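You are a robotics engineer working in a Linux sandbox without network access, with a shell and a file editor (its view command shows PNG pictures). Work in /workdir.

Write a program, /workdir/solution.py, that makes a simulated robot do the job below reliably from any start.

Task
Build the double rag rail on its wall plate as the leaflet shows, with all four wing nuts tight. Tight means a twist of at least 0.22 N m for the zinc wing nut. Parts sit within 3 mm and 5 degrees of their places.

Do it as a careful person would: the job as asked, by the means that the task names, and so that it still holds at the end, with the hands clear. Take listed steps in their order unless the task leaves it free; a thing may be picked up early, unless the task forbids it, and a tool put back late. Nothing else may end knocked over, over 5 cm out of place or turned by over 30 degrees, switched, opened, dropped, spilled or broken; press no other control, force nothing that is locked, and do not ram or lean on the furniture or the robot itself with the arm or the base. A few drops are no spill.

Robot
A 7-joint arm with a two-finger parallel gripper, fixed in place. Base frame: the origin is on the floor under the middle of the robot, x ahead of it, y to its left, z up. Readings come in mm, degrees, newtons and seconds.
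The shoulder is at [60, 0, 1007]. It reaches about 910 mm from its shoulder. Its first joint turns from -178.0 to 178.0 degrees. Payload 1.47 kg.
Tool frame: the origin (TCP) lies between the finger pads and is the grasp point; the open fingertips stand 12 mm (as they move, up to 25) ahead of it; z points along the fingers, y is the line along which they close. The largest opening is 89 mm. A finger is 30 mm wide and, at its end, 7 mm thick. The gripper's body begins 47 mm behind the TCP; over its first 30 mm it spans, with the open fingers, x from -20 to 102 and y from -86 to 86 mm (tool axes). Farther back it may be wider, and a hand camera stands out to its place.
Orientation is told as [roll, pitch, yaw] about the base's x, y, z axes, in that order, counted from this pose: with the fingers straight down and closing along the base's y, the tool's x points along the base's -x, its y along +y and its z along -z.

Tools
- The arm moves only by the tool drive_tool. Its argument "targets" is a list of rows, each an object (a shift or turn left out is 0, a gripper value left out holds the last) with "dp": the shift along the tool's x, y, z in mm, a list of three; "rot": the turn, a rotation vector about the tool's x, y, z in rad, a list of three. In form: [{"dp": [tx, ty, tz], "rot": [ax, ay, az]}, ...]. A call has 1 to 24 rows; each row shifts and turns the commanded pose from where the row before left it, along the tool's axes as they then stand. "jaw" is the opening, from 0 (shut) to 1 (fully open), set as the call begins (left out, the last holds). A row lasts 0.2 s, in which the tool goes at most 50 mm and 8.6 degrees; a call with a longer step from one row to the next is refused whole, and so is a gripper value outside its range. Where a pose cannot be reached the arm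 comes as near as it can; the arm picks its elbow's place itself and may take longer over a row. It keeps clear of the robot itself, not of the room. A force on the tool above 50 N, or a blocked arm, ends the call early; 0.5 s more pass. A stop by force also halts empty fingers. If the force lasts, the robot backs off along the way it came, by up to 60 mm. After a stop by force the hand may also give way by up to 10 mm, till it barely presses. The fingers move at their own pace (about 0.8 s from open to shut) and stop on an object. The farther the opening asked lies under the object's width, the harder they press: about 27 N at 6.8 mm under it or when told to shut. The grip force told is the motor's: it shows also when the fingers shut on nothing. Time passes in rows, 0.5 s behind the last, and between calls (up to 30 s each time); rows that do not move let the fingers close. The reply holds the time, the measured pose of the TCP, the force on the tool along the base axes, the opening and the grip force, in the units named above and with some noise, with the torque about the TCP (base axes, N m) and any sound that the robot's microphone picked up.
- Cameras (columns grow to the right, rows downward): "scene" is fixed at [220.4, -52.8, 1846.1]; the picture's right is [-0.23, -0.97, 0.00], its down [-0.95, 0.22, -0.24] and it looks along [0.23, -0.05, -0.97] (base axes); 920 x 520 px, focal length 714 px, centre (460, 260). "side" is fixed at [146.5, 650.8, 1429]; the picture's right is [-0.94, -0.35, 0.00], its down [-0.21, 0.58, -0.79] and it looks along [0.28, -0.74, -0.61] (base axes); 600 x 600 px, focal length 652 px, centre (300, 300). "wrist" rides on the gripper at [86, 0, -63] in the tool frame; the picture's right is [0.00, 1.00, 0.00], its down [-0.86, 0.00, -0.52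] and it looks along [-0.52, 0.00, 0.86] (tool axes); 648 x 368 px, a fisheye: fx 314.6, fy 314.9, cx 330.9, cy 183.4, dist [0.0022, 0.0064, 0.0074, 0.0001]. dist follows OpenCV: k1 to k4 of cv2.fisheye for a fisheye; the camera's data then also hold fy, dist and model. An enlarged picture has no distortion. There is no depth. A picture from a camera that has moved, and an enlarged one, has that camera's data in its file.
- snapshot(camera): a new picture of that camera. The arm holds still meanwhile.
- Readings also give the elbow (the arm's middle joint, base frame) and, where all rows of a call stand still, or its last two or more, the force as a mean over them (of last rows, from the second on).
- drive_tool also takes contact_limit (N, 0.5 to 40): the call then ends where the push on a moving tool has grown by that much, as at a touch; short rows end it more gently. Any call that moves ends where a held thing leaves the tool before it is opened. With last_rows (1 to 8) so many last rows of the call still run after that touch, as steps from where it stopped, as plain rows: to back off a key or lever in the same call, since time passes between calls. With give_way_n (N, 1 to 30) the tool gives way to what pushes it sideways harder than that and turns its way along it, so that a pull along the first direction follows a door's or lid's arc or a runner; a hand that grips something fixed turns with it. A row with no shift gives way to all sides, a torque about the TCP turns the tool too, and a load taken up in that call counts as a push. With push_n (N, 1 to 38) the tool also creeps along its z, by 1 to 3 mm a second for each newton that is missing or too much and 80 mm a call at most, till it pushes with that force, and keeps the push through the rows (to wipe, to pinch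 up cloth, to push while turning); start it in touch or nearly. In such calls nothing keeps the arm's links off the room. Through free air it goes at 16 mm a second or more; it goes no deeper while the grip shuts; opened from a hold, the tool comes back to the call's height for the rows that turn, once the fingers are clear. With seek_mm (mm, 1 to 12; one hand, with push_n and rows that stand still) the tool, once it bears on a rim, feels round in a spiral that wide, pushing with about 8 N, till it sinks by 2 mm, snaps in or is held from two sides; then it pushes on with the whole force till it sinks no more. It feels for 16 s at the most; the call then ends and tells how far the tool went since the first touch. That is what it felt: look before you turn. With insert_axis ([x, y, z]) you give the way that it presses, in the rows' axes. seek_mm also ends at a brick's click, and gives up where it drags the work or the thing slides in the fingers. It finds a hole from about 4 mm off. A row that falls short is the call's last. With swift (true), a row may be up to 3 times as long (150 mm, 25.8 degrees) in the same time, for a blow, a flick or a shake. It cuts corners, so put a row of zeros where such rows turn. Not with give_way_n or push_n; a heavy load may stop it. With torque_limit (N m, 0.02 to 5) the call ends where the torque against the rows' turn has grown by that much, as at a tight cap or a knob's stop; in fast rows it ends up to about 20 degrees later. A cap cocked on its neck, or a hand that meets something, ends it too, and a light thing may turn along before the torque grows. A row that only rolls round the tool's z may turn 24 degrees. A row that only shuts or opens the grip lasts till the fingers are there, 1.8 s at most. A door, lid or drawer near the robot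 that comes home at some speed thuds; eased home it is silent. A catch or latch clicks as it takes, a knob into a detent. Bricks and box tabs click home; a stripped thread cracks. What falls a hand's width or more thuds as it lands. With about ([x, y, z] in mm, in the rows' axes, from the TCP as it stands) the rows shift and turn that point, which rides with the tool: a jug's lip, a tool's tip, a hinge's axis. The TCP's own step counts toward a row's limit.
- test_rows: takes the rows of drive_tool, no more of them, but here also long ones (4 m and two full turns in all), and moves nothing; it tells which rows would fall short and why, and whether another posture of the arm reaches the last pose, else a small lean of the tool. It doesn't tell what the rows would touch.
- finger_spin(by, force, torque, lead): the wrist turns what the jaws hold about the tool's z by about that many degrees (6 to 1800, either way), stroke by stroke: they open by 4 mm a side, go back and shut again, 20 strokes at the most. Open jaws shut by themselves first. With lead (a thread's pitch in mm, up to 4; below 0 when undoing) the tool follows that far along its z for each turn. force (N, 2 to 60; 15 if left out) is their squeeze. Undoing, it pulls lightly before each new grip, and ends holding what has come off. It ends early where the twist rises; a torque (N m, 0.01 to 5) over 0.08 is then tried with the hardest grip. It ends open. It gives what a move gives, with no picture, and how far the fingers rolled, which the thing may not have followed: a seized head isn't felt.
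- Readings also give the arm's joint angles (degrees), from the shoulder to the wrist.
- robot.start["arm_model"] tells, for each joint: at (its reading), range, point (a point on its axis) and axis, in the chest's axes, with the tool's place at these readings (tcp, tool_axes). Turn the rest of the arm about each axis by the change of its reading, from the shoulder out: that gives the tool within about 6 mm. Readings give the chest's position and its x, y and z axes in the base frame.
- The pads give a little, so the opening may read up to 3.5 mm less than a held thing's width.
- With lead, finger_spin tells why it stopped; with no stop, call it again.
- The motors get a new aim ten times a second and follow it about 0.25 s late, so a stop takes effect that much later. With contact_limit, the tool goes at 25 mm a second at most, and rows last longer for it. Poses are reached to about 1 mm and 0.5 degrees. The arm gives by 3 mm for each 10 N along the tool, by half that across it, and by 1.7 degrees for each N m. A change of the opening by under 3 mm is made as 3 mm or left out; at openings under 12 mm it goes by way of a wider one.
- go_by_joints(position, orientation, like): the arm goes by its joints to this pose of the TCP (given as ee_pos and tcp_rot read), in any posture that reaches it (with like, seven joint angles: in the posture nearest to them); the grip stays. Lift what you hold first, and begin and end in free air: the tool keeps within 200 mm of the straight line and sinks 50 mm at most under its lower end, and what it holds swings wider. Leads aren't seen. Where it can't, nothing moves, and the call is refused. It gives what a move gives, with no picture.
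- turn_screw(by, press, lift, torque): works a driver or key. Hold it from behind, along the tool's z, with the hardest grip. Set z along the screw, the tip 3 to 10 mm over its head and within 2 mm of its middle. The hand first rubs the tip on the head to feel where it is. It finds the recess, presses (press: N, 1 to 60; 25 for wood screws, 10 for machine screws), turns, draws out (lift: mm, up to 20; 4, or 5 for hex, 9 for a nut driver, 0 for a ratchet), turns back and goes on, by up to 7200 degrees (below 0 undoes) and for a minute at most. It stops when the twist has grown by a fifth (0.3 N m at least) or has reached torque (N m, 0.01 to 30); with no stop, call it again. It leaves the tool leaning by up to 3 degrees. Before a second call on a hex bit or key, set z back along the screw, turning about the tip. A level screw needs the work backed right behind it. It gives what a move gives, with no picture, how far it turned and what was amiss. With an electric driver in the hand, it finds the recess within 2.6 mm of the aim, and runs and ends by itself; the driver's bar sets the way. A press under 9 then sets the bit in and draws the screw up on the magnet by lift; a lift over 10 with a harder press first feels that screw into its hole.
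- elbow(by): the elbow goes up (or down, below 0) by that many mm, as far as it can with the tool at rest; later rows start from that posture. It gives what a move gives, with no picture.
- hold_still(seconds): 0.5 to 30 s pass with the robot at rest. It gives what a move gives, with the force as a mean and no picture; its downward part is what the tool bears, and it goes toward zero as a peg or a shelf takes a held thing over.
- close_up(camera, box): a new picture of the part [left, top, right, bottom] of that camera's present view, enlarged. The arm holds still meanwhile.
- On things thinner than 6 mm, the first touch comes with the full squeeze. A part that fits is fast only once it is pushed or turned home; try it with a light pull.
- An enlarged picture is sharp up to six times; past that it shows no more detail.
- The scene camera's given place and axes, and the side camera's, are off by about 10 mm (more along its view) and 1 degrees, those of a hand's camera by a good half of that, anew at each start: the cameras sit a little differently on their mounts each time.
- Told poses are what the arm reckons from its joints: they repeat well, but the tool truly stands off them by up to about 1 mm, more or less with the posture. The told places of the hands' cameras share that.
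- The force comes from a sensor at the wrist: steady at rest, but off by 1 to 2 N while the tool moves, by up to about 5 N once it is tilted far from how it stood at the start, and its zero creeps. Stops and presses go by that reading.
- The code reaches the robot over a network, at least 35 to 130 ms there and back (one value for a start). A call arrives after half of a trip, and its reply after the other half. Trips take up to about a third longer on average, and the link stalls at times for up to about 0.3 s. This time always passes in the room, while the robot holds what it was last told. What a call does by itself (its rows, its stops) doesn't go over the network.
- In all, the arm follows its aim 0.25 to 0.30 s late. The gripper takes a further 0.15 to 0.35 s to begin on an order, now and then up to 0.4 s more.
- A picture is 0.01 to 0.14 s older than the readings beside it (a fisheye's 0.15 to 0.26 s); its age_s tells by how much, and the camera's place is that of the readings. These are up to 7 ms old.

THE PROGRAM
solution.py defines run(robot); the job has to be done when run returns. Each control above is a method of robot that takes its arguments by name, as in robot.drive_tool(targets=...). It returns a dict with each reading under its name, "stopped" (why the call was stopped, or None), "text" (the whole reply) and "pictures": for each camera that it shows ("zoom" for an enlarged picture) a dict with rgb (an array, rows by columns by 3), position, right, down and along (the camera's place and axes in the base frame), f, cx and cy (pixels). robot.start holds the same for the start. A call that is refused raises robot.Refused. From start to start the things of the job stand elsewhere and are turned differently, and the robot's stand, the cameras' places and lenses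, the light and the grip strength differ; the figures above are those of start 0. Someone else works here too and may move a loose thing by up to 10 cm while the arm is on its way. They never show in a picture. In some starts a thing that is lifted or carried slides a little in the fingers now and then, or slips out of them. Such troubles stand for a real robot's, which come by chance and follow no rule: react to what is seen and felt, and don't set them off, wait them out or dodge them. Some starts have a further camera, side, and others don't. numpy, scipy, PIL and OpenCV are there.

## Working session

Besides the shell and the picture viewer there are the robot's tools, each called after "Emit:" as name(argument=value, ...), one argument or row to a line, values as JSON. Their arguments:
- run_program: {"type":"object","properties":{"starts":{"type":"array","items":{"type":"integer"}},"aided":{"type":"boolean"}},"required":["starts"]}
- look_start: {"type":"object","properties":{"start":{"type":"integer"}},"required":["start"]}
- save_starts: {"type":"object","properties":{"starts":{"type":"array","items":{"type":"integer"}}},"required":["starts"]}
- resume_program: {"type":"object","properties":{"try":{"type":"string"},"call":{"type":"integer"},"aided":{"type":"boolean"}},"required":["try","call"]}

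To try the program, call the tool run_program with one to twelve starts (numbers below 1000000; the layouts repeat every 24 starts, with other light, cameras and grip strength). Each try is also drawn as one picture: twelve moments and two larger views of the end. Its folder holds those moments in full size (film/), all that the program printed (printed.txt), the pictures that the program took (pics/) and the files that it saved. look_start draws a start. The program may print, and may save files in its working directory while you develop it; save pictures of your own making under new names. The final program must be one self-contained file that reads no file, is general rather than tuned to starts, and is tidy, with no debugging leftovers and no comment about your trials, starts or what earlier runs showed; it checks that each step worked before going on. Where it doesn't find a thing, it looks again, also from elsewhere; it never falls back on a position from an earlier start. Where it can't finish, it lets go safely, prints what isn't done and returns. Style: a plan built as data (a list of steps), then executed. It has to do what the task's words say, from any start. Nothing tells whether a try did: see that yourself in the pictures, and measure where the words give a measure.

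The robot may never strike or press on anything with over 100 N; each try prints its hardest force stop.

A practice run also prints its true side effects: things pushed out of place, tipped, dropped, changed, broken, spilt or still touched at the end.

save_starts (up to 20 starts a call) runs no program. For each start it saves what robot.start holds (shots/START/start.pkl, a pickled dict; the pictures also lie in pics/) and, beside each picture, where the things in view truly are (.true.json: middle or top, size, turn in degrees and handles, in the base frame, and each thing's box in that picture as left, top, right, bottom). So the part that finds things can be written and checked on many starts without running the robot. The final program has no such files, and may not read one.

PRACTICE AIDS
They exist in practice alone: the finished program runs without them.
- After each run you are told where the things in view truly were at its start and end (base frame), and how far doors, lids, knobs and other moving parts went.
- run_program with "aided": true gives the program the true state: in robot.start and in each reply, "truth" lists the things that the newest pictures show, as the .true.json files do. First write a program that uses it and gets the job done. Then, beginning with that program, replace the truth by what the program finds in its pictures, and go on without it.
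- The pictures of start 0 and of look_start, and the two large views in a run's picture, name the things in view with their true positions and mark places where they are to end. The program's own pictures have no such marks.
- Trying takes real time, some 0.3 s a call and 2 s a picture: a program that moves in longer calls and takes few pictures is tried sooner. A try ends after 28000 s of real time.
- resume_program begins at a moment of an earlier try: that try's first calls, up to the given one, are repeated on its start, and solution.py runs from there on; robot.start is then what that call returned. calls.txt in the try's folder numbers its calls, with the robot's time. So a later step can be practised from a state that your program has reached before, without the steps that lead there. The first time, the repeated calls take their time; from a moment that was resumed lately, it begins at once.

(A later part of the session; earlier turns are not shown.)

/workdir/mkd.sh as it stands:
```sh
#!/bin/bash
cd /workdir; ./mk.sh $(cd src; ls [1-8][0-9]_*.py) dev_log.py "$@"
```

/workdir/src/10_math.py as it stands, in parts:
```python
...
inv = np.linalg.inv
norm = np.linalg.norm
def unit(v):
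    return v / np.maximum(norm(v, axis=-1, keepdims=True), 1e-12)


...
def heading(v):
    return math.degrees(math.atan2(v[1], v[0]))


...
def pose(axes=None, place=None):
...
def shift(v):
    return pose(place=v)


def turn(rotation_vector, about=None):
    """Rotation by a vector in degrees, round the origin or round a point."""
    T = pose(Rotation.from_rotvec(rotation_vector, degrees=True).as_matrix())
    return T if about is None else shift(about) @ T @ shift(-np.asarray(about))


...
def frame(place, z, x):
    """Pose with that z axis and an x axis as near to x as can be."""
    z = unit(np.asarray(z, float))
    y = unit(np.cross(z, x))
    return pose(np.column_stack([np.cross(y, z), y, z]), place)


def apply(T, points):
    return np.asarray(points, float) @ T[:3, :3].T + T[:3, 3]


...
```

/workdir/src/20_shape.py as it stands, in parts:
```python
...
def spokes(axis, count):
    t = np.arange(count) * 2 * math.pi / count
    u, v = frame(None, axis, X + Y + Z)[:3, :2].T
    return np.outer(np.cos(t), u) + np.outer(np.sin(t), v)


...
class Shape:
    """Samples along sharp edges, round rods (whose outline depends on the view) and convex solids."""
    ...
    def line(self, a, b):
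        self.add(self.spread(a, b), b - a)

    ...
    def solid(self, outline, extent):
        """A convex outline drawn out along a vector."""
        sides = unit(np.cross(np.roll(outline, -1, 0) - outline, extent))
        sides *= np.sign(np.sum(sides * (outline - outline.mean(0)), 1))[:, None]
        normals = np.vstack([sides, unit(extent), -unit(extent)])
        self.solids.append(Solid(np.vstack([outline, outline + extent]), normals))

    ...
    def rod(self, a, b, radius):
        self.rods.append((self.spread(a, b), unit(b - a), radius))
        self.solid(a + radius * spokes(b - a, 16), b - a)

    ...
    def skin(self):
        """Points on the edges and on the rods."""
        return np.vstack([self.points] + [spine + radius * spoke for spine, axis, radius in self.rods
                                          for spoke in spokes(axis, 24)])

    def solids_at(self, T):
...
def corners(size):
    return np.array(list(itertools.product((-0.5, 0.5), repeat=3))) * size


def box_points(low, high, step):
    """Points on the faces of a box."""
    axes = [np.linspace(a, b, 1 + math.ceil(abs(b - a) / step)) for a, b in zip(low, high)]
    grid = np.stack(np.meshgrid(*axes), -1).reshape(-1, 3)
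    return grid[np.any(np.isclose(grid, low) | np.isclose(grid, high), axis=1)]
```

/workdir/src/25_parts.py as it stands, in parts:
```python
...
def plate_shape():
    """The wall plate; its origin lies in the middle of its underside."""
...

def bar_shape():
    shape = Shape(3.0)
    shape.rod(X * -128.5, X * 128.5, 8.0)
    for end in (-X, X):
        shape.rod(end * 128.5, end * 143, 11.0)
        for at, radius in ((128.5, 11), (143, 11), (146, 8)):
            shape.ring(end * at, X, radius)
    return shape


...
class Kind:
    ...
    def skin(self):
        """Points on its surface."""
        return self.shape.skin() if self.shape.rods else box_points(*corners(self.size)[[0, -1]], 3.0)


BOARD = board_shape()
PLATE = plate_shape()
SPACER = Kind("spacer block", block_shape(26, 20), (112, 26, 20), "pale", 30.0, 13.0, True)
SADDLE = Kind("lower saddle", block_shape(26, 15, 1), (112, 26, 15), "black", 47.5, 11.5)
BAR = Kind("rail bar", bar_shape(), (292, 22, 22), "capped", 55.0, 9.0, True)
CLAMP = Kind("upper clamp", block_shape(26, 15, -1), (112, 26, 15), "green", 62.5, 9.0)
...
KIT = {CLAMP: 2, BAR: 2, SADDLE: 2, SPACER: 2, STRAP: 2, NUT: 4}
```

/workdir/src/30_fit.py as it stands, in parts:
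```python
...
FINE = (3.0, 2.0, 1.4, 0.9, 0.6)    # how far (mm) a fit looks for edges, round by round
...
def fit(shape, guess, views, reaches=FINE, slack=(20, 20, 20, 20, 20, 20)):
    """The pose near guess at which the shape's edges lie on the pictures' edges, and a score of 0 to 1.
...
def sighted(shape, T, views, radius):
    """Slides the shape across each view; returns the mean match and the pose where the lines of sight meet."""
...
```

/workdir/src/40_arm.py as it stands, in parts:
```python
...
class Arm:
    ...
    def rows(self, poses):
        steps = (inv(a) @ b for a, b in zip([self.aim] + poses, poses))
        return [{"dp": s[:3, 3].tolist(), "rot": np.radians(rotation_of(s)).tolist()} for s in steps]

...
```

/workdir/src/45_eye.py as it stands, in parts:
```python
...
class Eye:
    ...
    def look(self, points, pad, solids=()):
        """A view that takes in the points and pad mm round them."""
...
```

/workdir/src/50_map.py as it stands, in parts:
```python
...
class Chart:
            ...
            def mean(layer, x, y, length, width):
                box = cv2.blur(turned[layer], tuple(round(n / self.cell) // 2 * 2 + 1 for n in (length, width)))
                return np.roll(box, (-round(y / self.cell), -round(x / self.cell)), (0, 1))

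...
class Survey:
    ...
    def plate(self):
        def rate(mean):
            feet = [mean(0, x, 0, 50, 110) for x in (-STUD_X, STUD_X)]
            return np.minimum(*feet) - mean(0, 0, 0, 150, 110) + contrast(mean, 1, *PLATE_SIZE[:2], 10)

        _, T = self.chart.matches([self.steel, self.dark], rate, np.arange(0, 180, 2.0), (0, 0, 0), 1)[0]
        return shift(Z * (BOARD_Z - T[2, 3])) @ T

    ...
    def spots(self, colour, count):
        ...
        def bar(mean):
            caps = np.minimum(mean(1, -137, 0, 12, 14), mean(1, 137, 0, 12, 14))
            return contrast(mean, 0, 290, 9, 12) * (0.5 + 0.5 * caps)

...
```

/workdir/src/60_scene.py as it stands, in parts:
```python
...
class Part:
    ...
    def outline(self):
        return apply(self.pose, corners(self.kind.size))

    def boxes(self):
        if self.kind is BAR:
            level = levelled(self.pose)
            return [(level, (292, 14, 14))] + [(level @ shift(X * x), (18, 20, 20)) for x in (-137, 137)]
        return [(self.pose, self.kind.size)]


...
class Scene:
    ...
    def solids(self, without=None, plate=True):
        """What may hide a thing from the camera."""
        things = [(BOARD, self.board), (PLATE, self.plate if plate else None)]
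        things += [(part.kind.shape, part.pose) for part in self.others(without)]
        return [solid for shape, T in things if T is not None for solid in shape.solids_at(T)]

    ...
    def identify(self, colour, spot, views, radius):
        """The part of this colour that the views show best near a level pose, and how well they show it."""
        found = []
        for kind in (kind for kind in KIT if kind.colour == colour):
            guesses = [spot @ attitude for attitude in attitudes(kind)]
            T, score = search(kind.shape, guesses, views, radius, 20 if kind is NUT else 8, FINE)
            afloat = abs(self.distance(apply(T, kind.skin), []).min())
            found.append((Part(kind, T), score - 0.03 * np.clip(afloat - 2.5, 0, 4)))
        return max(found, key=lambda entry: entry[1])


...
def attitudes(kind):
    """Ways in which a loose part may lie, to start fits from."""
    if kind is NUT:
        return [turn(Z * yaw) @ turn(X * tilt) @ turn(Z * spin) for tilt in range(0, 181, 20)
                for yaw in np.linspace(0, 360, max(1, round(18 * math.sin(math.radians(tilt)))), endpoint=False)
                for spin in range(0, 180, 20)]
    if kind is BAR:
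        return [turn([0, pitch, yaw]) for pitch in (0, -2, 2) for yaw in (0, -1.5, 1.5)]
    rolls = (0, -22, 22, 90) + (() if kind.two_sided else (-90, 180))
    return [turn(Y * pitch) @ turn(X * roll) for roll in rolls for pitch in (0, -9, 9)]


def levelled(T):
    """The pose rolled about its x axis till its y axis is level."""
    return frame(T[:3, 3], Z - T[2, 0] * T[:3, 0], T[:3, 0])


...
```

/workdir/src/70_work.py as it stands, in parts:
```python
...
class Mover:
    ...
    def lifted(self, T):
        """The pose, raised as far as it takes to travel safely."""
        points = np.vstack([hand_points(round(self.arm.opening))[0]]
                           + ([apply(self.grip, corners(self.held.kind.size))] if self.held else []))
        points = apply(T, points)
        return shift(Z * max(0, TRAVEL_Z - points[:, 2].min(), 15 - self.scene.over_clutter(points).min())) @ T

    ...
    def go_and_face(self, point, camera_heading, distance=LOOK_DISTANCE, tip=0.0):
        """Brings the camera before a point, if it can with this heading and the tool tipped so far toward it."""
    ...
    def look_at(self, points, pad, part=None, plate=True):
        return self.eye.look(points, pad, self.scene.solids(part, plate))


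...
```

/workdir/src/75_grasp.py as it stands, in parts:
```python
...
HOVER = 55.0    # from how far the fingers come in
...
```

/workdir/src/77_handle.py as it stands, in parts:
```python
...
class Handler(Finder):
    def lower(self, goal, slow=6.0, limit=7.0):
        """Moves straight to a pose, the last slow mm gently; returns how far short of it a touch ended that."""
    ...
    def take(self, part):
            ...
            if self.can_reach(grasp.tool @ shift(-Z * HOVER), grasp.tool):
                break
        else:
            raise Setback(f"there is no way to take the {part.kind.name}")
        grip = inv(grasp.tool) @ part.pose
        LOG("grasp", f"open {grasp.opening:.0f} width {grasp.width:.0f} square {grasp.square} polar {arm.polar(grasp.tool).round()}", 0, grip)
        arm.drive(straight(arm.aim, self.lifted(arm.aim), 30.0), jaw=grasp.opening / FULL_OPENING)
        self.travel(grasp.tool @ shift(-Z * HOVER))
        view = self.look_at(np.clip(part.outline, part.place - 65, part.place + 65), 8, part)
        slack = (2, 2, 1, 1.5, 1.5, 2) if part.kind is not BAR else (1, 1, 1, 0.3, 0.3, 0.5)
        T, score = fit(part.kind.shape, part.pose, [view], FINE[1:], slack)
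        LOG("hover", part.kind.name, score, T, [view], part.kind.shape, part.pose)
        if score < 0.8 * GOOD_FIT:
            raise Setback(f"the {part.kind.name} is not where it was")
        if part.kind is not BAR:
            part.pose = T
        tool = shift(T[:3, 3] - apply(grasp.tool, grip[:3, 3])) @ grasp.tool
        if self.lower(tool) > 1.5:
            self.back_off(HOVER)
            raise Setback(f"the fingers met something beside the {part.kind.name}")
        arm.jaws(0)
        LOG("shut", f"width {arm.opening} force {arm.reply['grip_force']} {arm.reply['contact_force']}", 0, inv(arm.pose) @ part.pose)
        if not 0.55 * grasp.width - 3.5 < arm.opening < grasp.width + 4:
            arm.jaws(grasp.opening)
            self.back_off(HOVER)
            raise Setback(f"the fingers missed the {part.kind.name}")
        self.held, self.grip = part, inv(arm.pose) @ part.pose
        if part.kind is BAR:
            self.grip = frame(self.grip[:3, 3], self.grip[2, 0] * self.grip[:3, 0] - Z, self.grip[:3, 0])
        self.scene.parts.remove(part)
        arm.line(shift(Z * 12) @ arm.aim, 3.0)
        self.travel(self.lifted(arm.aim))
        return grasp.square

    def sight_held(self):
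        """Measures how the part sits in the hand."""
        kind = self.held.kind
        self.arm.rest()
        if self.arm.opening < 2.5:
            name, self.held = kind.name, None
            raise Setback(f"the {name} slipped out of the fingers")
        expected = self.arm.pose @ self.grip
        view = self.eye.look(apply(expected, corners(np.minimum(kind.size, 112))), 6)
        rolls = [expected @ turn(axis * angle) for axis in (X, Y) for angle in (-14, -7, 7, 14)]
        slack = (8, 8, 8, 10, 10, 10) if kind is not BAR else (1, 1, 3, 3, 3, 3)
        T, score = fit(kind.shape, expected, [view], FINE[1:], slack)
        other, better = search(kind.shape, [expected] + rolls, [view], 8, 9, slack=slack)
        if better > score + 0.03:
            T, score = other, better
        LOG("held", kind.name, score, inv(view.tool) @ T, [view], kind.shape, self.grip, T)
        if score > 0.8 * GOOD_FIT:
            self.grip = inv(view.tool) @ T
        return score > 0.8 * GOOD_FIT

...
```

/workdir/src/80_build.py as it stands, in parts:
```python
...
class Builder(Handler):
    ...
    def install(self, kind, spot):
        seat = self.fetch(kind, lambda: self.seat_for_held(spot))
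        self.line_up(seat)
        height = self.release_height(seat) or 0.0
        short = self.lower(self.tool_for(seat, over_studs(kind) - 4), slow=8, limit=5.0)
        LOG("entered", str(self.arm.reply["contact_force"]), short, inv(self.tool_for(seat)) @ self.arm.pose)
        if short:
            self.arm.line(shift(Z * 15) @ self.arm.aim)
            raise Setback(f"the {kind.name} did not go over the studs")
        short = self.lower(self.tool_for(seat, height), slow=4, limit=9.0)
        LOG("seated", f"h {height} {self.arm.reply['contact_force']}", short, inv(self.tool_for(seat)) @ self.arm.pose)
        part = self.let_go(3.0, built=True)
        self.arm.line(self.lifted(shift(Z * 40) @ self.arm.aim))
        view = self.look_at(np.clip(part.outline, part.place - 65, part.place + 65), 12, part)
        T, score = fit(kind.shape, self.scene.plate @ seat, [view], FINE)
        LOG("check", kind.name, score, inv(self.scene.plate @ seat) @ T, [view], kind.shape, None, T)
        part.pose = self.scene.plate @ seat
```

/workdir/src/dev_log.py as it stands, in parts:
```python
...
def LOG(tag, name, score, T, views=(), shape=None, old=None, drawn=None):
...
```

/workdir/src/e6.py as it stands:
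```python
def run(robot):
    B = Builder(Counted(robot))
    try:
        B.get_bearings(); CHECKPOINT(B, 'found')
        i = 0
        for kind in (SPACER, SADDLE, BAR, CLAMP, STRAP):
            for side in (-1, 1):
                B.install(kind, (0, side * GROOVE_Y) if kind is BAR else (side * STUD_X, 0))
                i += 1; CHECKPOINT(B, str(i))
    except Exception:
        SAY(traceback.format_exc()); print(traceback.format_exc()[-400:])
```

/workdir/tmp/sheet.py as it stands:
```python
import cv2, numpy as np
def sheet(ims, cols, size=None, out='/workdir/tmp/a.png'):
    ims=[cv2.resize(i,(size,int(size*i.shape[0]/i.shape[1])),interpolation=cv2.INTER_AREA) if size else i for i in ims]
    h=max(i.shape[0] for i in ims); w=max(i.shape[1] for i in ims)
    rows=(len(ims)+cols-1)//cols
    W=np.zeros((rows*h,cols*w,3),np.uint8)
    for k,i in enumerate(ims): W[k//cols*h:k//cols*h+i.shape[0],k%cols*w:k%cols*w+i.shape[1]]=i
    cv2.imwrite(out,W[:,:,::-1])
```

```bash
cd /workdir/runs/009_start0; cat log.txt; ls
```

```text
  1 c53 t59 examine upper clamp 0.72 [537.  272.3 752.8] [ -3.6  -5.5 -75. ]
  2 c61 t68 examine upper clamp 0.84 [ 499.9 -392.2  755.1] [ -0.5   0.3 -23.4]
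  3 c69 t78 examine rail bar 0.69 [ 397.4 -120.7  759.1] [ -0.   -0.1 -90. ]
  4 c77 t85 examine rail bar 0.45 [ 314.  -184.8  752.2] [  0.6   0.7 -74.6]
  5 c85 t93 examine lower saddle 0.77 [525.9 181.3 756.4] [ 0.2 -0.2  5.4]
  6 c93 t102 examine lower saddle 0.83 [ 513.9 -330.4  755.3] [-0.5  0.1  0. ]
  7 c101 t112 examine steel strap 0.81 [377.7 214.3 759. ] [ 0.5 -0.4  0.2]
  8 c109 t123 examine steel strap 0.80 [ 377.  -454.9  759.3] [-1.1 -0.   0. ]
  9 c117 t132 examine spacer block 0.89 [514.7  89.3 758.1] [0.3 0.  0. ]
 10 c125 t142 examine spacer block 0.91 [ 514.1 -454.3  758. ] [-0.3  0.1  0.1]
 11 c133 t149 examine wing nut 0.59 [ 496.7 -513.   746.7] [  -8.6  124.3 -124.4]
 12 c141 t160 examine wing nut 0.62 [ 570.4 -506.7  747.3] [ -44.1 -101.4   75.5]
 13 c150 t176 examine wing nut 0.51 [298.6 176.7 748.9] [-61.9  58.5 -72. ]
 14 c158 t188 examine wing nut 0.59 [320.5  26.8 756.3] [ 81.3 -40.  -13.1]
== checkpoint found call 158
 15 c159 t188 grasp open 38 width 26 square True polar [463.  11. 780.   0.  -0. -11.] 0.00 [ 0.   0.  21.8] [180.   0.  -0.]
 16 c163 t197 hover spacer block 0.90 [514.4  89.5 758. ] [0.1 0.2 0.1] moved [-0.3  0.2 -0. ] [-0.1  0.2  0.1]
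 17 c165 t203 shut width 26.0 force 26.9 [0.2, 0.3, 0.1] 0.00 [-1.4 -0.2 22.5] [179.9   0.    0.3]
 18 c169 t207 held spacer block 0.78 [-1.7  0.1 22.6] [180.    0.1   0.5] moved [-0.2  0.3  0.1] [ 0.  -0.1  0. ]
 19 c173 t210 held spacer block 0.81 [-1.6  0.1 22.5] [180.    0.1   0.5] moved [ 0.  -0.  -0.1] [0. 0. 0.]
 20 c174 t210 plate  0.76 [ 509.7 -120.5  748.6] [ -0.    0.1 -89.9] moved [ 0.2  0.2 -0.1] [0.1 0.  0.1]
 21 c179 t216 lined  0.00 [ 0.4  0.3 -0.4] [ 0.1 -0.1  0. ]
 22 c180 t218 entered [0.3, 0.3, -0.2] 0.00 [  0.7  -0.4 -61.1] [ 0.1 -0.2  0. ]
 23 c181 t223 seated h 0.0 [0.5, 0.7, 2.1] 0.00 [ 0.6  0.3 -0.1] [ 0.1 -0.2  0. ]
 24 c186 t228 check spacer block 0.86 [ 0.9 -0.4  0.4] [0.  0.1 0.1]
== checkpoint 1 call 186
 25 c187 t228 grasp open 38 width 26 square True polar [642. -45. 780.  -0.  -0.  45.] 0.00 [ 0.   0.  21.8] [180.  -0.   0.]
 26 c191 t234 hover spacer block 0.92 [ 514.2 -454.4  758. ] [-0.1  0.3 -0. ] moved [ 0.1 -0.1  0. ] [ 0.3  0.1 -0.1]
 27 c193 t240 shut width 26.0 force 27.0 [0.2, 0.5, -0.2] 0.00 [-0.1 -0.3 21.4] [-179.9   -0.2   -0.3]
 28 c197 t244 held spacer block 0.78 [-0.3  0.1 21.2] [-179.6   -0.    -0.3] moved [-0.1  0.4 -0.2] [ 0.3  0.  -0.1]
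 29 c201 t247 held spacer block 0.84 [-0.2  0.1 21.2] [-179.7    0.1   -0.2] moved [ 0.  0. -0.] [-0.1  0.  -0.1]
 30 c202 t247 plate  0.72 [ 509.6 -120.6  748.7] [ -0.1  -0.  -90. ] moved [-0.1 -0.1  0.2] [-0.2 -0.  -0. ]
 31 c209 t254 lined  0.00 [-0.2  0.4  0.5] [ 0.1 -0.1 -0.1]
 32 c210 t256 entered [-0.1, 0.1, -0.7] 0.00 [ -0.2   0.6 -59.9] [ 0.2 -0.1 -0.1]
 33 c211 t261 seated h 0.0 [-1.1, 0.3, 2.9] 0.00 [ 0.6  0.5 -0.4] [ 0.1 -0.2 -0.1]
 34 c216 t265 check spacer block 0.89 [ 0.8 -0.5  0.3] [ 0.2  0.  -0.3]
== checkpoint 2 call 216
 35 c217 t265 grasp open 38 width 26 square True polar [500.  21. 777.   0.  -0. -16.] 0.00 [ 0.   0.  20.8] [180.  -0.  -0.]
 36 c221 t271 hover lower saddle 0.83 [525.7 181.4 755.8] [0.1 0.1 5.4] moved [-0.3  0.1 -0.6] [-0.1  0.2 -0. ]
 37 c223 t278 shut width 26.0 force 25.9 [-0.1, 0.6, 0.4] 0.00 [-1.6 -0.7 18.7] [-180.     0.1   -0.6]
 38 c227 t281 held lower saddle 0.77 [-2.1  0.2 18.7] [179.9  -0.4   0.5] moved [-0.5  0.9  0. ] [-0.1  0.  -0.2]
 39 c231 t284 held lower saddle 0.80 [-2.1  0.1 18.7] [-180.     0.4   -0.6] moved [-0.  -0.   0.1] [ 0.1 -0.1  0. ]
 40 c232 t284 plate  0.76 [ 509.7 -120.3  748.8] [  0.   0. -90.] moved [0.1 0.4 0.1] [ 0.1 -0.   0. ]
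 41 c239 t291 lined  0.00 [-0.1  0.1  0.5] [-0.1  0.1 -0.3]
 42 c240 t293 entered [-0.1, 0.2, -0.5] 0.00 [  0.4   0.3 -41.2] [-0.1  0.1 -0.3]
 43 c241 t297 seated h 0.0 [-0.7, 0.1, 1.7] 0.00 [ 0.2  0.1 -0.2] [-0.  -0.1 -0.4]
 44 c246 t302 check lower saddle 0.84 [ 0.7 -0.2  0.4] [-0.1  0.2  0.3]
== checkpoint 3 call 246
 45 c247 t302 grasp open 38 width 26 square True polar [561. -36. 776.  -0.  -0.  36.] 0.00 [-0.   0.  20.8] [180.  -0.  -0.]
 46 c251 t307 hover lower saddle 0.86 [ 514.3 -330.3  755.5] [-0.   0.1  0.1] moved [0.4 0.1 0.2] [ 0.5 -0.   0. ]
 47 c253 t313 shut width 26.0 force 26.9 [-0.2, 0.3, -0.2] 0.00 [-0.9 -0.  20.2] [-179.4   -0.4   -0.1]
 48 c257 t317 held lower saddle 0.83 [-1.   0.1 19.7] [-179.4    0.2   -0.1] moved [-0.   0.1 -0.4] [ 0.   0.  -0.3]
 49 c261 t320 held lower saddle 0.83 [-1.   0.1 19.7] [-179.4    0.1   -0.1] moved [ 0.  0. -0.] [0. 0. 0.]
 50 c262 t320 plate  0.72 [ 509.8 -120.5  748.7] [  0.   -0.1 -89.9] moved [ 0.1 -0.2 -0.1] [-0.1 -0.1  0. ]
 51 c269 t327 lined  0.00 [-0.2  0.  -0.1] [-0.   0.2  0.2]
 52 c270 t329 entered [-0.2, 0.4, -0.5] 0.00 [ -0.3   0.9 -41.3] [-0.   0.2  0.2]
 53 c271 t332 seated h 0.0 [0.1, 0.3, 2.5] 0.00 [ 0.   1.  -0.5] [-0.   0.   0.2]
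 54 c276 t337 check lower saddle 0.85 [ 0.  -0.7  0.4] [0.  0.2 0.2]
== checkpoint 4 call 276
 55 c277 t337 grasp open 28 width 16 square True polar [358. -20. 777.  -0.  -0. -70.] 0.00 [ 0.   0.  18.1] [-179.9    0.     0. ]
 56 c281 t343 hover rail bar 0.76 [ 397.4 -120.7  759.7] [ -0.   -0.1 -90. ] moved [-0.   0.   0.6] [ 0. -0. -0.]
 57 c283 t349 shut width 16.0 force 27.0 [0.2, 0.1, 0.3] 0.00 [-1.1 -0.4 17.9] [179.9  -0.    0.2]
 58 c287 t352 held rail bar 0.85 [ 3.7  0.4 20.1] [180.    0.3   2.6] moved [4.8 0.8 2.1] [-0.  -1.5  0.2]
 59 c291 t355 held rail bar 0.80 [ 3.7  0.5 19.9] [180.    0.2   2.1] moved [ 0.   0.  -0.2] [-0.   0.3 -0. ]
 60 c292 t355 plate  0.69 [ 509.9 -119.6  748.7] [  0.   -0.1 -90.1] moved [0.1 0.8 0.1] [ 0.  -0.  -0.2]
 61 c299 t362 lined  0.00 [-0.1  0.   0.2] [-0.4  0.2  0.1]
 62 c300 t364 entered [0.0, 0.4, -1.2] 0.00 [  1.   -0.8 -36.4] [-0.4  0.2  0.1]
 63 c301 t368 seated h 0.0 [-1.2, 0.8, 2.6] 0.00 [ 0.3 -0.3 -1.4] [-0.4  0.1  0.1]
 64 c306 t373 check rail bar 0.69 [-0.4  0.  -6.5] [ 0.   3.5 -0.2]
== checkpoint 5 call 306
 65 c307 t373 grasp open 28 width 16 square True polar [314. -36. 775.   1.   1. -39.] 0.00 [-0.  -0.  23.1] [-180.   -0.    0.]
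 66 c311 t379 hover rail bar 0.26 [ 314.1 -184.8  752.3] [  0.6   0.7 -75.2] moved [0.  0.  0.1] [ 0.   0.  -0.5]
Traceback (most recent call last):
  File "solution.py", line 1584, in run
    B.install(kind, (0, side * GROOVE_Y) if kind is BAR else (side * STUD_X, 0))
    ~~~~~~~~~^^^^^^^^^^^^^^^^^^^^^^^^^^^^^^^^^^^^^^^^^^^^^^^^^^^^^^^^^^^^^^^^^^^
  File "solution.py", line 1509, in install
    seat = self.fetch(kind, lambda: self.seat_for_held(spot))
  File "solution.py", line 1484, in fetch
    self.take(part)
    ~~~~~~~~~^^^^^^
  File "solution.py", line 1337, in take
    raise Setback(f"the {part.kind.name} is not where it was")
<run_path>.Setback: the rail bar is not where it was

L001_examine.jpg
L002_examine.jpg
L003_examine.jpg
L004_examine.jpg
L005_examine.jpg
L006_examine.jpg
L007_examine.jpg
L008_examine.jpg
L009_examine.jpg
L010_examine.jpg
L011_examine.jpg
L012_examine.jpg
L013_examine.jpg
L014_examine.jpg
L016_hover.jpg
L018_held.jpg
L019_held.jpg
L020_plate.jpg
L024_check.jpg
L026_hover.jpg
L028_held.jpg
L029_held.jpg
L030_plate.jpg
L034_check.jpg
L036_hover.jpg
L038_held.jpg
L039_held.jpg
L040_plate.jpg
L044_check.jpg
L046_hover.jpg
L048_held.jpg
L049_held.jpg
L050_plate.jpg
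L054_check.jpg
L056_hover.jpg
L058_held.jpg
L059_held.jpg
L060_plate.jpg
L064_check.jpg
L066_hover.jpg
calls.txt
film
film.png
log.txt
pics
printed.txt
solution.py
state_1.pkl
state_2.pkl
state_3.pkl
state_4.pkl
state_5.pkl
state_found.pkl
```

View /workdir/runs/009_start0/film.png

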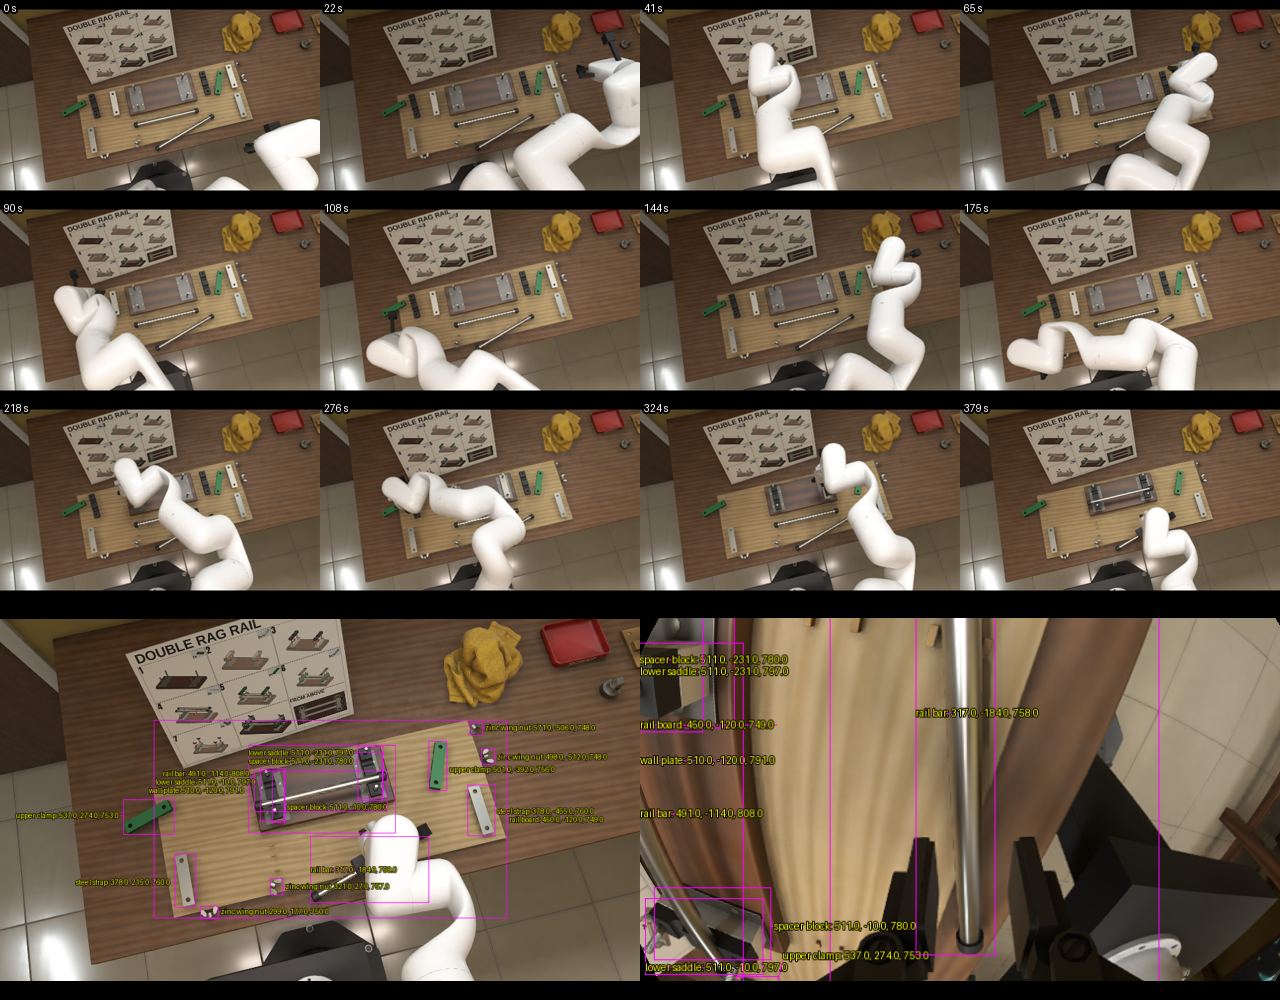

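```bash
cd /workdir; cat > tmp/mont.py <<'E'
import sys,glob,cv2,numpy as np
d=glob.glob(f'/workdir/runs/{int(sys.argv[1]):03d}_*'+(sys.argv[2] if sys.argv[2]!='-' else ''))[0]
ims=[]
for n in sys.argv[3:]:
    f=glob.glob(f'{d}/L{int(n):03d}_*')[0]; im=cv2.imread(f); cv2.putText(im,f.split('/')[-1][:-4],(5,25),0,0.8,(0,255,255),2); ims.append(im)
W=1800; rows=[]; cur=[]
for im in ims:
    if sum(i.shape[1] for i in cur)+im.shape[1]>W and cur: rows.append(cur); cur=[]
    cur.append(im)
rows.append(cur); W=max(sum(i.shape[1] for i in r) for r in rows)
out=np.vstack([np.pad(np.hstack(r),((0,0),(0,W-sum(i.shape[1] for i in r)),(0,0))) for r in rows])
s=min(1,1500/out.shape[1],1300/out.shape[0]); cv2.imwrite('/workdir/tmp/a.png',cv2.resize(out,None,fx=s,fy=s,interpolation=cv2.INTER_AREA))
E
python3 tmp/mont.py 9 - 4 58 64 66 59
```

```text
(no output)
```

View /workdir/tmp/a.png

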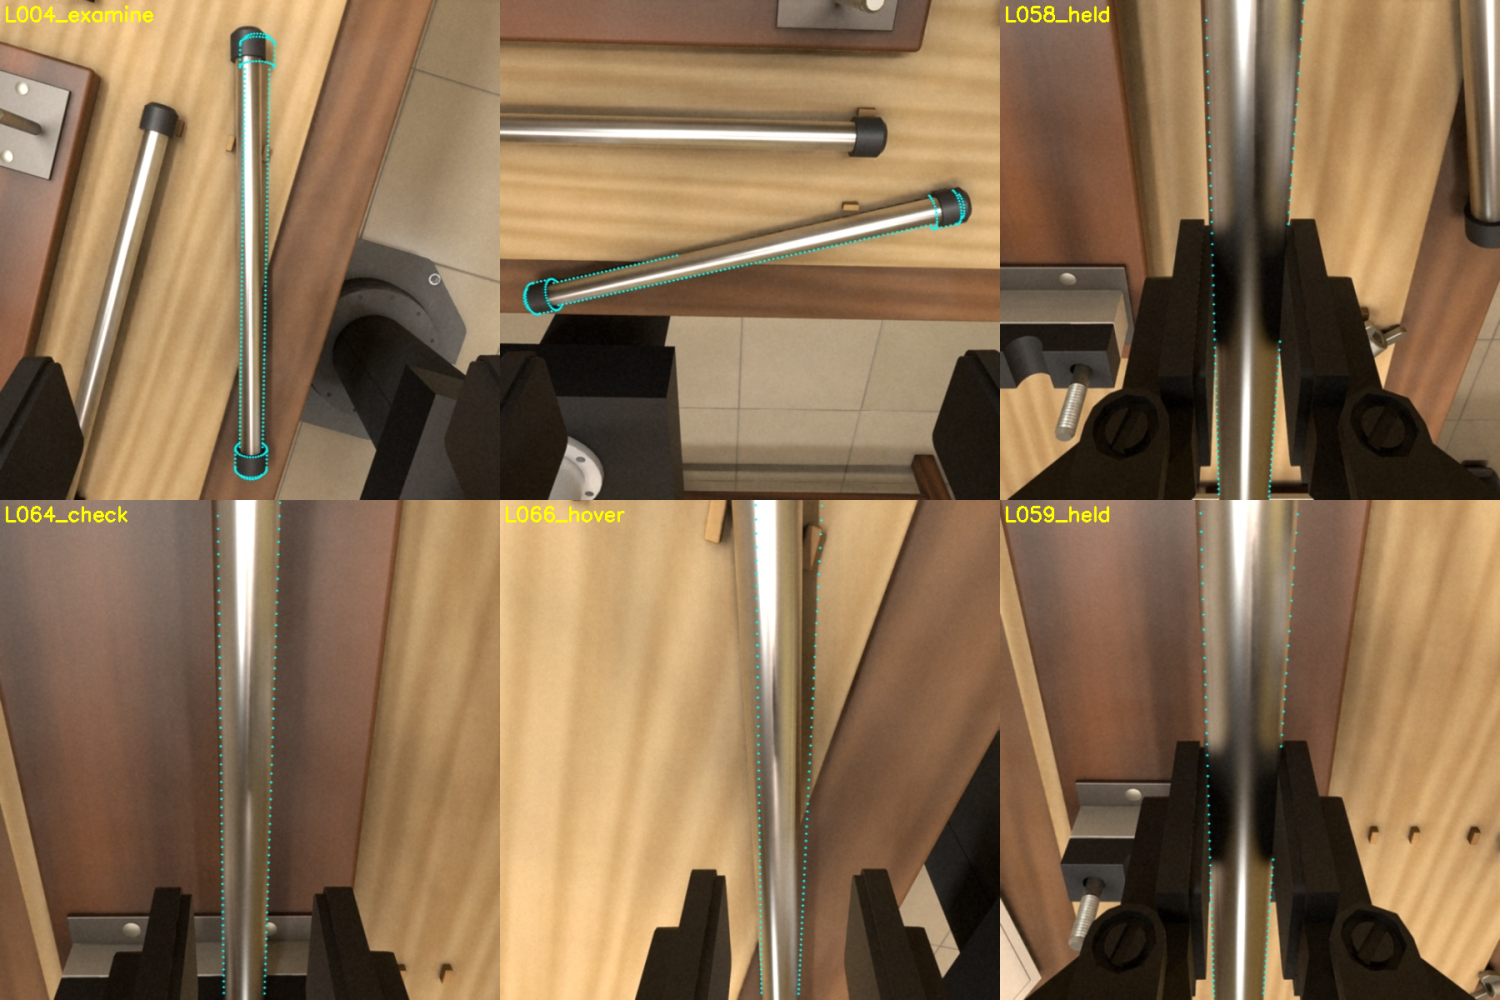

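```bash
cd /workdir; python3 - <<'E'
def sub(f,a,b,n=1):
    s=open('src/'+f).read(); assert s.count(a)>=1,(f,a); open('src/'+f,'w').write(s.replace(a,b))
sub('20_shape.py','''        """Points on the edges and on the rods."""
        return np.vstack([self.points] + [spine + radius * spoke for spine, axis, radius in self.rods
                                          for spoke in spokes(axis, 24)])
''','''        """Points on the sides of the solids."""
        def between(a, b):
            return np.linspace(a, b, 2 + int(np.max(norm(b - a, axis=-1)) / 2.5))

        sides = (between(*np.split(solid.corners, 2)) for solid in self.solids)
        return np.vstack([between(side, np.roll(side, 1, axis=1))[:-1].reshape(-1, 3) for side in sides])
''')
sub('25_parts.py','''def bar_shape():
    shape = Shape(3.0)
    shape.rod(X * -128.5, X * 128.5, 8.0)
    for end in (-X, X):
''','''def bar_shape(ends=(-X, X)):
    """A bar is known by its black caps: the tube mirrors what is round it and shows no outline."""
    shape = Shape(1.5)
    shape.solid(X * -128.5 + 8.0 * spokes(X, 24), X * 257)
    for end in ends:
''')
sub('25_parts.py','''        return self.shape.skin() if self.shape.rods else box_points(*corners(self.size)[[0, -1]], 3.0)
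''','''        return self.shape.skin()
''')
sub('25_parts.py','''PLATE = plate_shape()
''','''PLATE = plate_shape()
CAP = bar_shape([X])
CAP_X = 137.0
''')
sub('60_scene.py','''            guesses = [spot @ attitude for attitude in attitudes(kind)]
''','''            guesses = [spot @ attitude for attitude in attitudes(kind)]
            if kind is BAR:
                guesses.append(between_caps(spot, views))
''')
sub('60_scene.py','''def levelled(T):''','''def between_caps(spot, views):
    """A bar's pose from its two caps, each sought on its own."""
    a, b = (apply(sighted(CAP, spot @ turn(Z * yaw), views, 24)[1], X * CAP_X) for yaw in (0, 180))
    return levelled(pose(np.column_stack([unit(a - b), Y, Z]), (a + b) / 2))


def levelled(T):''')
sub('60_scene.py','''for x in (-137, 137)]''','''for x in (-CAP_X, CAP_X)]''')
sub('50_map.py','''mean(1, -137, 0, 12, 14), mean(1, 137, 0, 12, 14)''','''mean(1, -CAP_X, 0, 12, 14), mean(1, CAP_X, 0, 12, 14)''')
sub('77_handle.py','''        view = self.look_at(np.clip(part.outline, part.place - 65, part.place + 65), 8, part)
        slack = (2, 2, 1, 1.5, 1.5, 2) if part.kind is not BAR else (1, 1, 1, 0.3, 0.3, 0.5)
''','''        if part.kind is BAR:
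            arm.line(shift(Z * 40) @ arm.aim)
            end = max((-CAP_X, CAP_X), key=lambda x: np.dot(x * part.pose[:3, 0], -grasp.tool[:3, 0]))
            view, slack = self.look_at(apply(part.pose, X * end), 25, part), (1, 1, 1, 0.3, 0.3, 0.3)
        else:
            view, slack = self.look_at(part.outline, 8, part), (2, 2, 1, 1.5, 1.5, 2)
''')
sub('77_handle.py','''        if self.lower(tool) > 1.5:''','''        arm.line(tool @ shift(-Z * HOVER))
        if self.lower(tool) > 1.5:''')
sub('77_handle.py','''            self.grip = frame(self.grip[:3, 3], self.grip[2, 0] * self.grip[:3, 0] - Z, self.grip[:3, 0])
''','''            along = unit(self.grip[:3, 0] * [1, 0, 1])
            self.grip = frame(self.grip[:3, 3] * [1, 0, 1], along[2] * along - Z, along)
''')
sub('77_handle.py','''        expected = self.arm.pose @ self.grip
        view = self.eye.look(apply(expected, corners(np.minimum(kind.size, 112))), 6)
''','''        if kind is BAR:
            return True
        expected = self.arm.pose @ self.grip
        view = self.eye.look(apply(expected, corners(kind.size)), 6)
''')
sub('77_handle.py',''' if kind is not BAR else (1, 1, 3, 3, 3, 3)''','')
sub('80_build.py','''        self.arm.line(self.lifted(shift(Z * 40) @ self.arm.aim))
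        view = self.look_at(np.clip(part.outline, part.place - 65, part.place + 65), 12, part)
        T, score = fit(kind.shape, self.scene.plate @ seat, [view], FINE)
        LOG("check", kind.name, score, inv(self.scene.plate @ seat) @ T, [view], kind.shape, None, T)
        part.pose = self.scene.plate @ seat
''','''        self.arm.line(self.lifted(shift(Z * 40) @ self.arm.aim))
        self.inspect(part, seat)

    def inspect(self, part, seat):
        kind, views = part.kind, []
        T = self.scene.plate @ seat
        if kind is BAR:
            for x in (-CAP_X, CAP_X):
                self.go_and_face(apply(T, X * x), heading(self.scene.plate[:3, 1]) + 180, 200)
                views.append(self.look_at(apply(T, X * x), 45, part))
        else:
            views.append(self.look_at(part.outline, 12, part))
        guesses = [T @ shift(X * x) for x in (range(-12, 13, 3) if kind is BAR else [0])]
        part.pose, score = max((fit(kind.shape, guess, views) for guess in guesses), key=lambda found: found[1])
        LOG("check", kind.name, score, inv(T) @ part.pose, views, kind.shape, None, part.pose)
''')
sub('80_build.py',"heading(self.scene.plate[:3, 1]) + 180, 200)","heading(self.scene.plate[:3, 1]), 200, 20)")
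E
cat > tmp/t0.py <<'E'
from lib import *
for k in KIT: print(k.name,k.skin.shape, len(k.shape.points))
E
cd tmp; python3 t0.py; cd ..; ./mkd.sh e6.py
```

```text
upper clamp (1840, 3) 360
rail bar (2944, 3) 376
lower saddle (1840, 3) 360
spacer block (1800, 3) 324
steel strap (540, 3) 300
wing nut (376, 3) 314
```

Emit:
run_program(
  starts=[0],
)

```text
start 0: the program ran to its end; ended at 469 s after 381 calls; force stops 0; side effects: none; picture: runs/010_start0/film.png
truly, at the start (base frame, mm): wall plate middle [510.0, -120.0, 791.0], turned -90.0 degrees; spacer block middle [515.0, 90.0, 759.0], turned -90.0 degrees; lower saddle middle [526.0, 182.0, 756.0], turned -85.0 degrees; upper clamp middle [537.0, 274.0, 753.0], turned -165.0 degrees; steel strap middle [378.0, 215.0, 760.0], turned -90.0 degrees; rail bar middle [398.0, -120.0, 760.0], turned -90.0 degrees; spacer block middle [515.0, -454.0, 759.0], turned -90.0 degrees; lower saddle middle [515.0, -330.0, 756.0], turned -90.0 degrees; upper clamp middle [501.0, -392.0, 756.0], turned -113.0 degrees; steel strap middle [378.0, -455.0, 760.0], turned -90.0 degrees; rail bar middle [318.0, -184.0, 758.0], turned -73.0 degrees; zinc wing nut middle [299.0, 177.0, 750.0], turned 93.0 degrees; zinc wing nut middle [321.0, 27.0, 757.0], turned -35.0 degrees; zinc wing nut middle [571.0, -506.0, 748.0], turned -58.0 degrees; zinc wing nut middle [498.0, -512.0, 748.0], turned 7.0 degrees
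truly, at the end (base frame, mm): wall plate middle [510.0, -120.0, 791.0], turned -90.0 degrees; spacer block middle [511.0, -10.0, 780.0], turned -90.0 degrees; lower saddle middle [509.0, -9.0, 797.0], turned -90.0 degrees; upper clamp middle [602.0, 329.0, 747.0], turned -165.0 degrees; steel strap middle [378.0, 215.0, 760.0], turned -90.0 degrees; rail bar middle [490.0, -117.0, 805.0], turned -89.0 degrees; spacer block middle [511.0, -231.0, 780.0], turned -90.0 degrees; lower saddle middle [511.0, -229.0, 797.0], turned -89.0 degrees; upper clamp middle [510.0, -9.0, 813.0], turned -90.0 degrees; steel strap middle [378.0, -455.0, 760.0], turned -90.0 degrees; rail bar middle [530.0, -115.0, 805.0], turned -90.0 degrees; zinc wing nut middle [299.0, 177.0, 750.0], turned 93.0 degrees; zinc wing nut middle [321.0, 27.0, 757.0], turned -35.0 degrees; zinc wing nut middle [571.0, -506.0, 748.0], turned -58.0 degrees; zinc wing nut middle [498.0, -512.0, 748.0], turned 7.0 degrees; rag rail leaflet middle [750.0, -21.0, 873.0], turned -84.0 degrees
^^^^^^^^^^^^^^^^^^^^^^^^^^^^^^^^^^^^^^^^^^^^^^^^^^^
  File "solution.py", line 1531, in install
    seat = self.fetch(kind, lambda: self.seat_for_held(spot))
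  File "solution.py", line 1506, in fetch
    self.take(part)
    ~~~~~~~~~^^^^^^
  File "solution.py", line 1355, in take
    raise Setback(f"the {part.kind.name} is not where it was")
<run_path>.Setback: the upper clamp is not where it was
```

```bash
cd /workdir/runs/010_start0; grep -n "examine rail" log.txt; sed -n '/checkpoint 4/,$p' log.txt
```

```text
3:  3 c70 t82 examine rail bar 0.74 [ 397.5 -120.8  760.1] [ -0.   -0.1 -90. ]
4:  4 c78 t89 examine rail bar 0.70 [ 317.2 -184.5  757.8] [ -0.5  -0.8 -73.5]
== checkpoint 4 call 281
 55 c282 t345 grasp open 28 width 16 square True polar [358. -20. 778.  -0.  -0. -70.] 0.00 [ 0.   0.  18.1] [-180.    0.   -0.]
 56 c287 t352 hover rail bar 0.82 [ 397.4 -119.4  760.1] [ -0.3  -0.3 -90. ] moved [-0.1  1.4 -0. ] [-0.3  0.   0. ]
 57 c290 t359 shut width 16.0 force 27.5 [-0.1, 0.4, 0.4] 0.00 [ 1.5 -0.1 16.9] [179.8   0.   -0.4]
 58 c297 t365 plate  0.69 [ 510.6 -119.8  749. ] [ -0.   -0.  -89.8] moved [1.1 0.8 0.1] [ 0.  -0.   0.3]
 59 c302 t370 lined  0.00 [-0.3 -0.1 -0.2] [-0.   0.1 -0.2]
 60 c303 t372 entered [-0.2, -0.2, -0.9] 0.00 [ -0.1   0.6 -37.3] [ 0.1 -0.4 -0.2]
 61 c304 t376 seated h 0.0 [-1.6, 0.7, 3.0] 0.00 [-0.2 -0.1 -1.5] [ 0.1 -0.3 -0. ]
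 62 c315 t387 check rail bar 0.49 [-1.1 -0.1  0. ] [-0.  -1.   0.1]
== checkpoint 5 call 315
 63 c316 t387 grasp open 28 width 16 square True polar [316. -36. 776.  -1.  -1. -38.] 0.00 [ 0.   0.  18.1] [-179.9   -0.    -0. ]
 64 c321 t394 hover rail bar 0.83 [ 316.5 -183.4  757.6] [ -0.8  -1.2 -73.5] moved [-0.7  1.1 -0.2] [-0.3 -0.1  0.1]
 65 c324 t401 shut width 16.0 force 26.8 [-0.3, 0.3, 1.2] 0.00 [ 1.  -0.2 17.7] [180.    0.4  -0.1]
 66 c331 t407 plate  0.74 [ 509.8 -120.   748.6] [ -0.   -0.  -89.7] moved [-0.8 -0.2 -0.3] [0.  0.  0.1]
 67 c336 t412 lined  0.00 [ 0.1  0.4 -0.5] [-0.  -0.2 -0.3]
 68 c337 t414 entered [0.3, 0.0, -1.1] 0.00 [ -0.1   0.2 -37. ] [-0.1 -0.2 -0.3]
 69 c338 t417 seated h 0.0 [-0.6, 0.8, 2.0] 0.00 [-0.4  0.1 -1.5] [-0.  -0.1 -0.2]
 70 c349 t428 check rail bar 0.51 [-0.8 -0.6 -0.5] [-0.1 -0.5  0.4]
== checkpoint 6 call 349
 71 c350 t428 grasp open 38 width 26 square True polar [590. -42. 779.  -1.  -0.  18.] 0.00 [ 0.   0.  23.3] [-180.   -0.    0.]
 72 c354 t434 hover upper clamp 0.86 [ 499.6 -392.5  756.2] [ -0.3   0.1 -23.6] moved [-0.5 -0.1  0.1] [ 0.3 -0.1 -0. ]
 73 c357 t442 shut width 26.0 force 27.4 [0.7, 0.5, 2.1] 0.00 [-0.3  0.2 23.1] [-179.7   -0.4    0.1]
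 74 c361 t446 held upper clamp 0.87 [-0.1  0.2 23.3] [-179.3   -0.1    0. ] moved [ 0.2 -0.   0.1] [ 0.3 -0.  -0.2]
 75 c365 t450 held upper clamp 0.84 [-0.1  0.2 23.2] [-179.1   -0.1    0. ] moved [-0. -0. -0.] [ 0.2 -0.  -0. ]
 76 c366 t450 plate  0.70 [ 509.8 -120.7  749. ] [ -0.  -0. -90.] moved [ 0.  -0.7  0.4] [ 0.   0.  -0.3]
 77 c369 t453 lined  0.00 [ 0.1 -0.3  0.4] [ 0.  -0.2 -0.1]
 78 c370 t455 entered [0.0, 0.3, -0.5] 0.00 [ -0.4   0.7 -25.6] [ 0.  -0.2 -0.1]
 79 c371 t458 seated h 4.0 [-0.3, 0.9, -0.5] 0.00 [ 0.1  0.8 -3.6] [-0.1 -0.2 -0.1]
 80 c376 t463 check upper clamp 0.80 [-0.6  0.9  1.1] [ 0.1 -0.1 -0.1]
== checkpoint 7 call 376
 81 c377 t463 grasp open 38 width 26 square True polar [550.  30. 776.  -6.   1.  75.] 0.00 [-0.  -0.  23.3] [   0. -180.   -0.]
 82 c381 t469 hover upper clamp 0.06 [537.5 272.5 753. ] [ -3.5  -5.1 -75.7] moved [0.4 0.2 0.1] [ 0.5  0.2 -0.6]
Traceback (most recent call last):
  File "solution.py", line 1616, in run
    B.install(kind, (0, side * GROOVE_Y) if kind is BAR else (side * STUD_X, 0))
    ~~~~~~~~~^^^^^^^^^^^^^^^^^^^^^^^^^^^^^^^^^^^^^^^^^^^^^^^^^^^^^^^^^^^^^^^^^^^
  File "solution.py", line 1531, in install
    seat = self.fetch(kind, lambda: self.seat_for_held(spot))
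  File "solution.py", line 1506, in fetch
    self.take(part)
    ~~~~~~~~~^^^^^^
  File "solution.py", line 1355, in take
    raise Setback(f"the {part.kind.name} is not where it was")
<run_path>.Setback: the upper clamp is not where it was
```

```bash
cd /workdir; python3 tmp/mont.py 10 - 62 56 70 64
```

```text
(no output)
```

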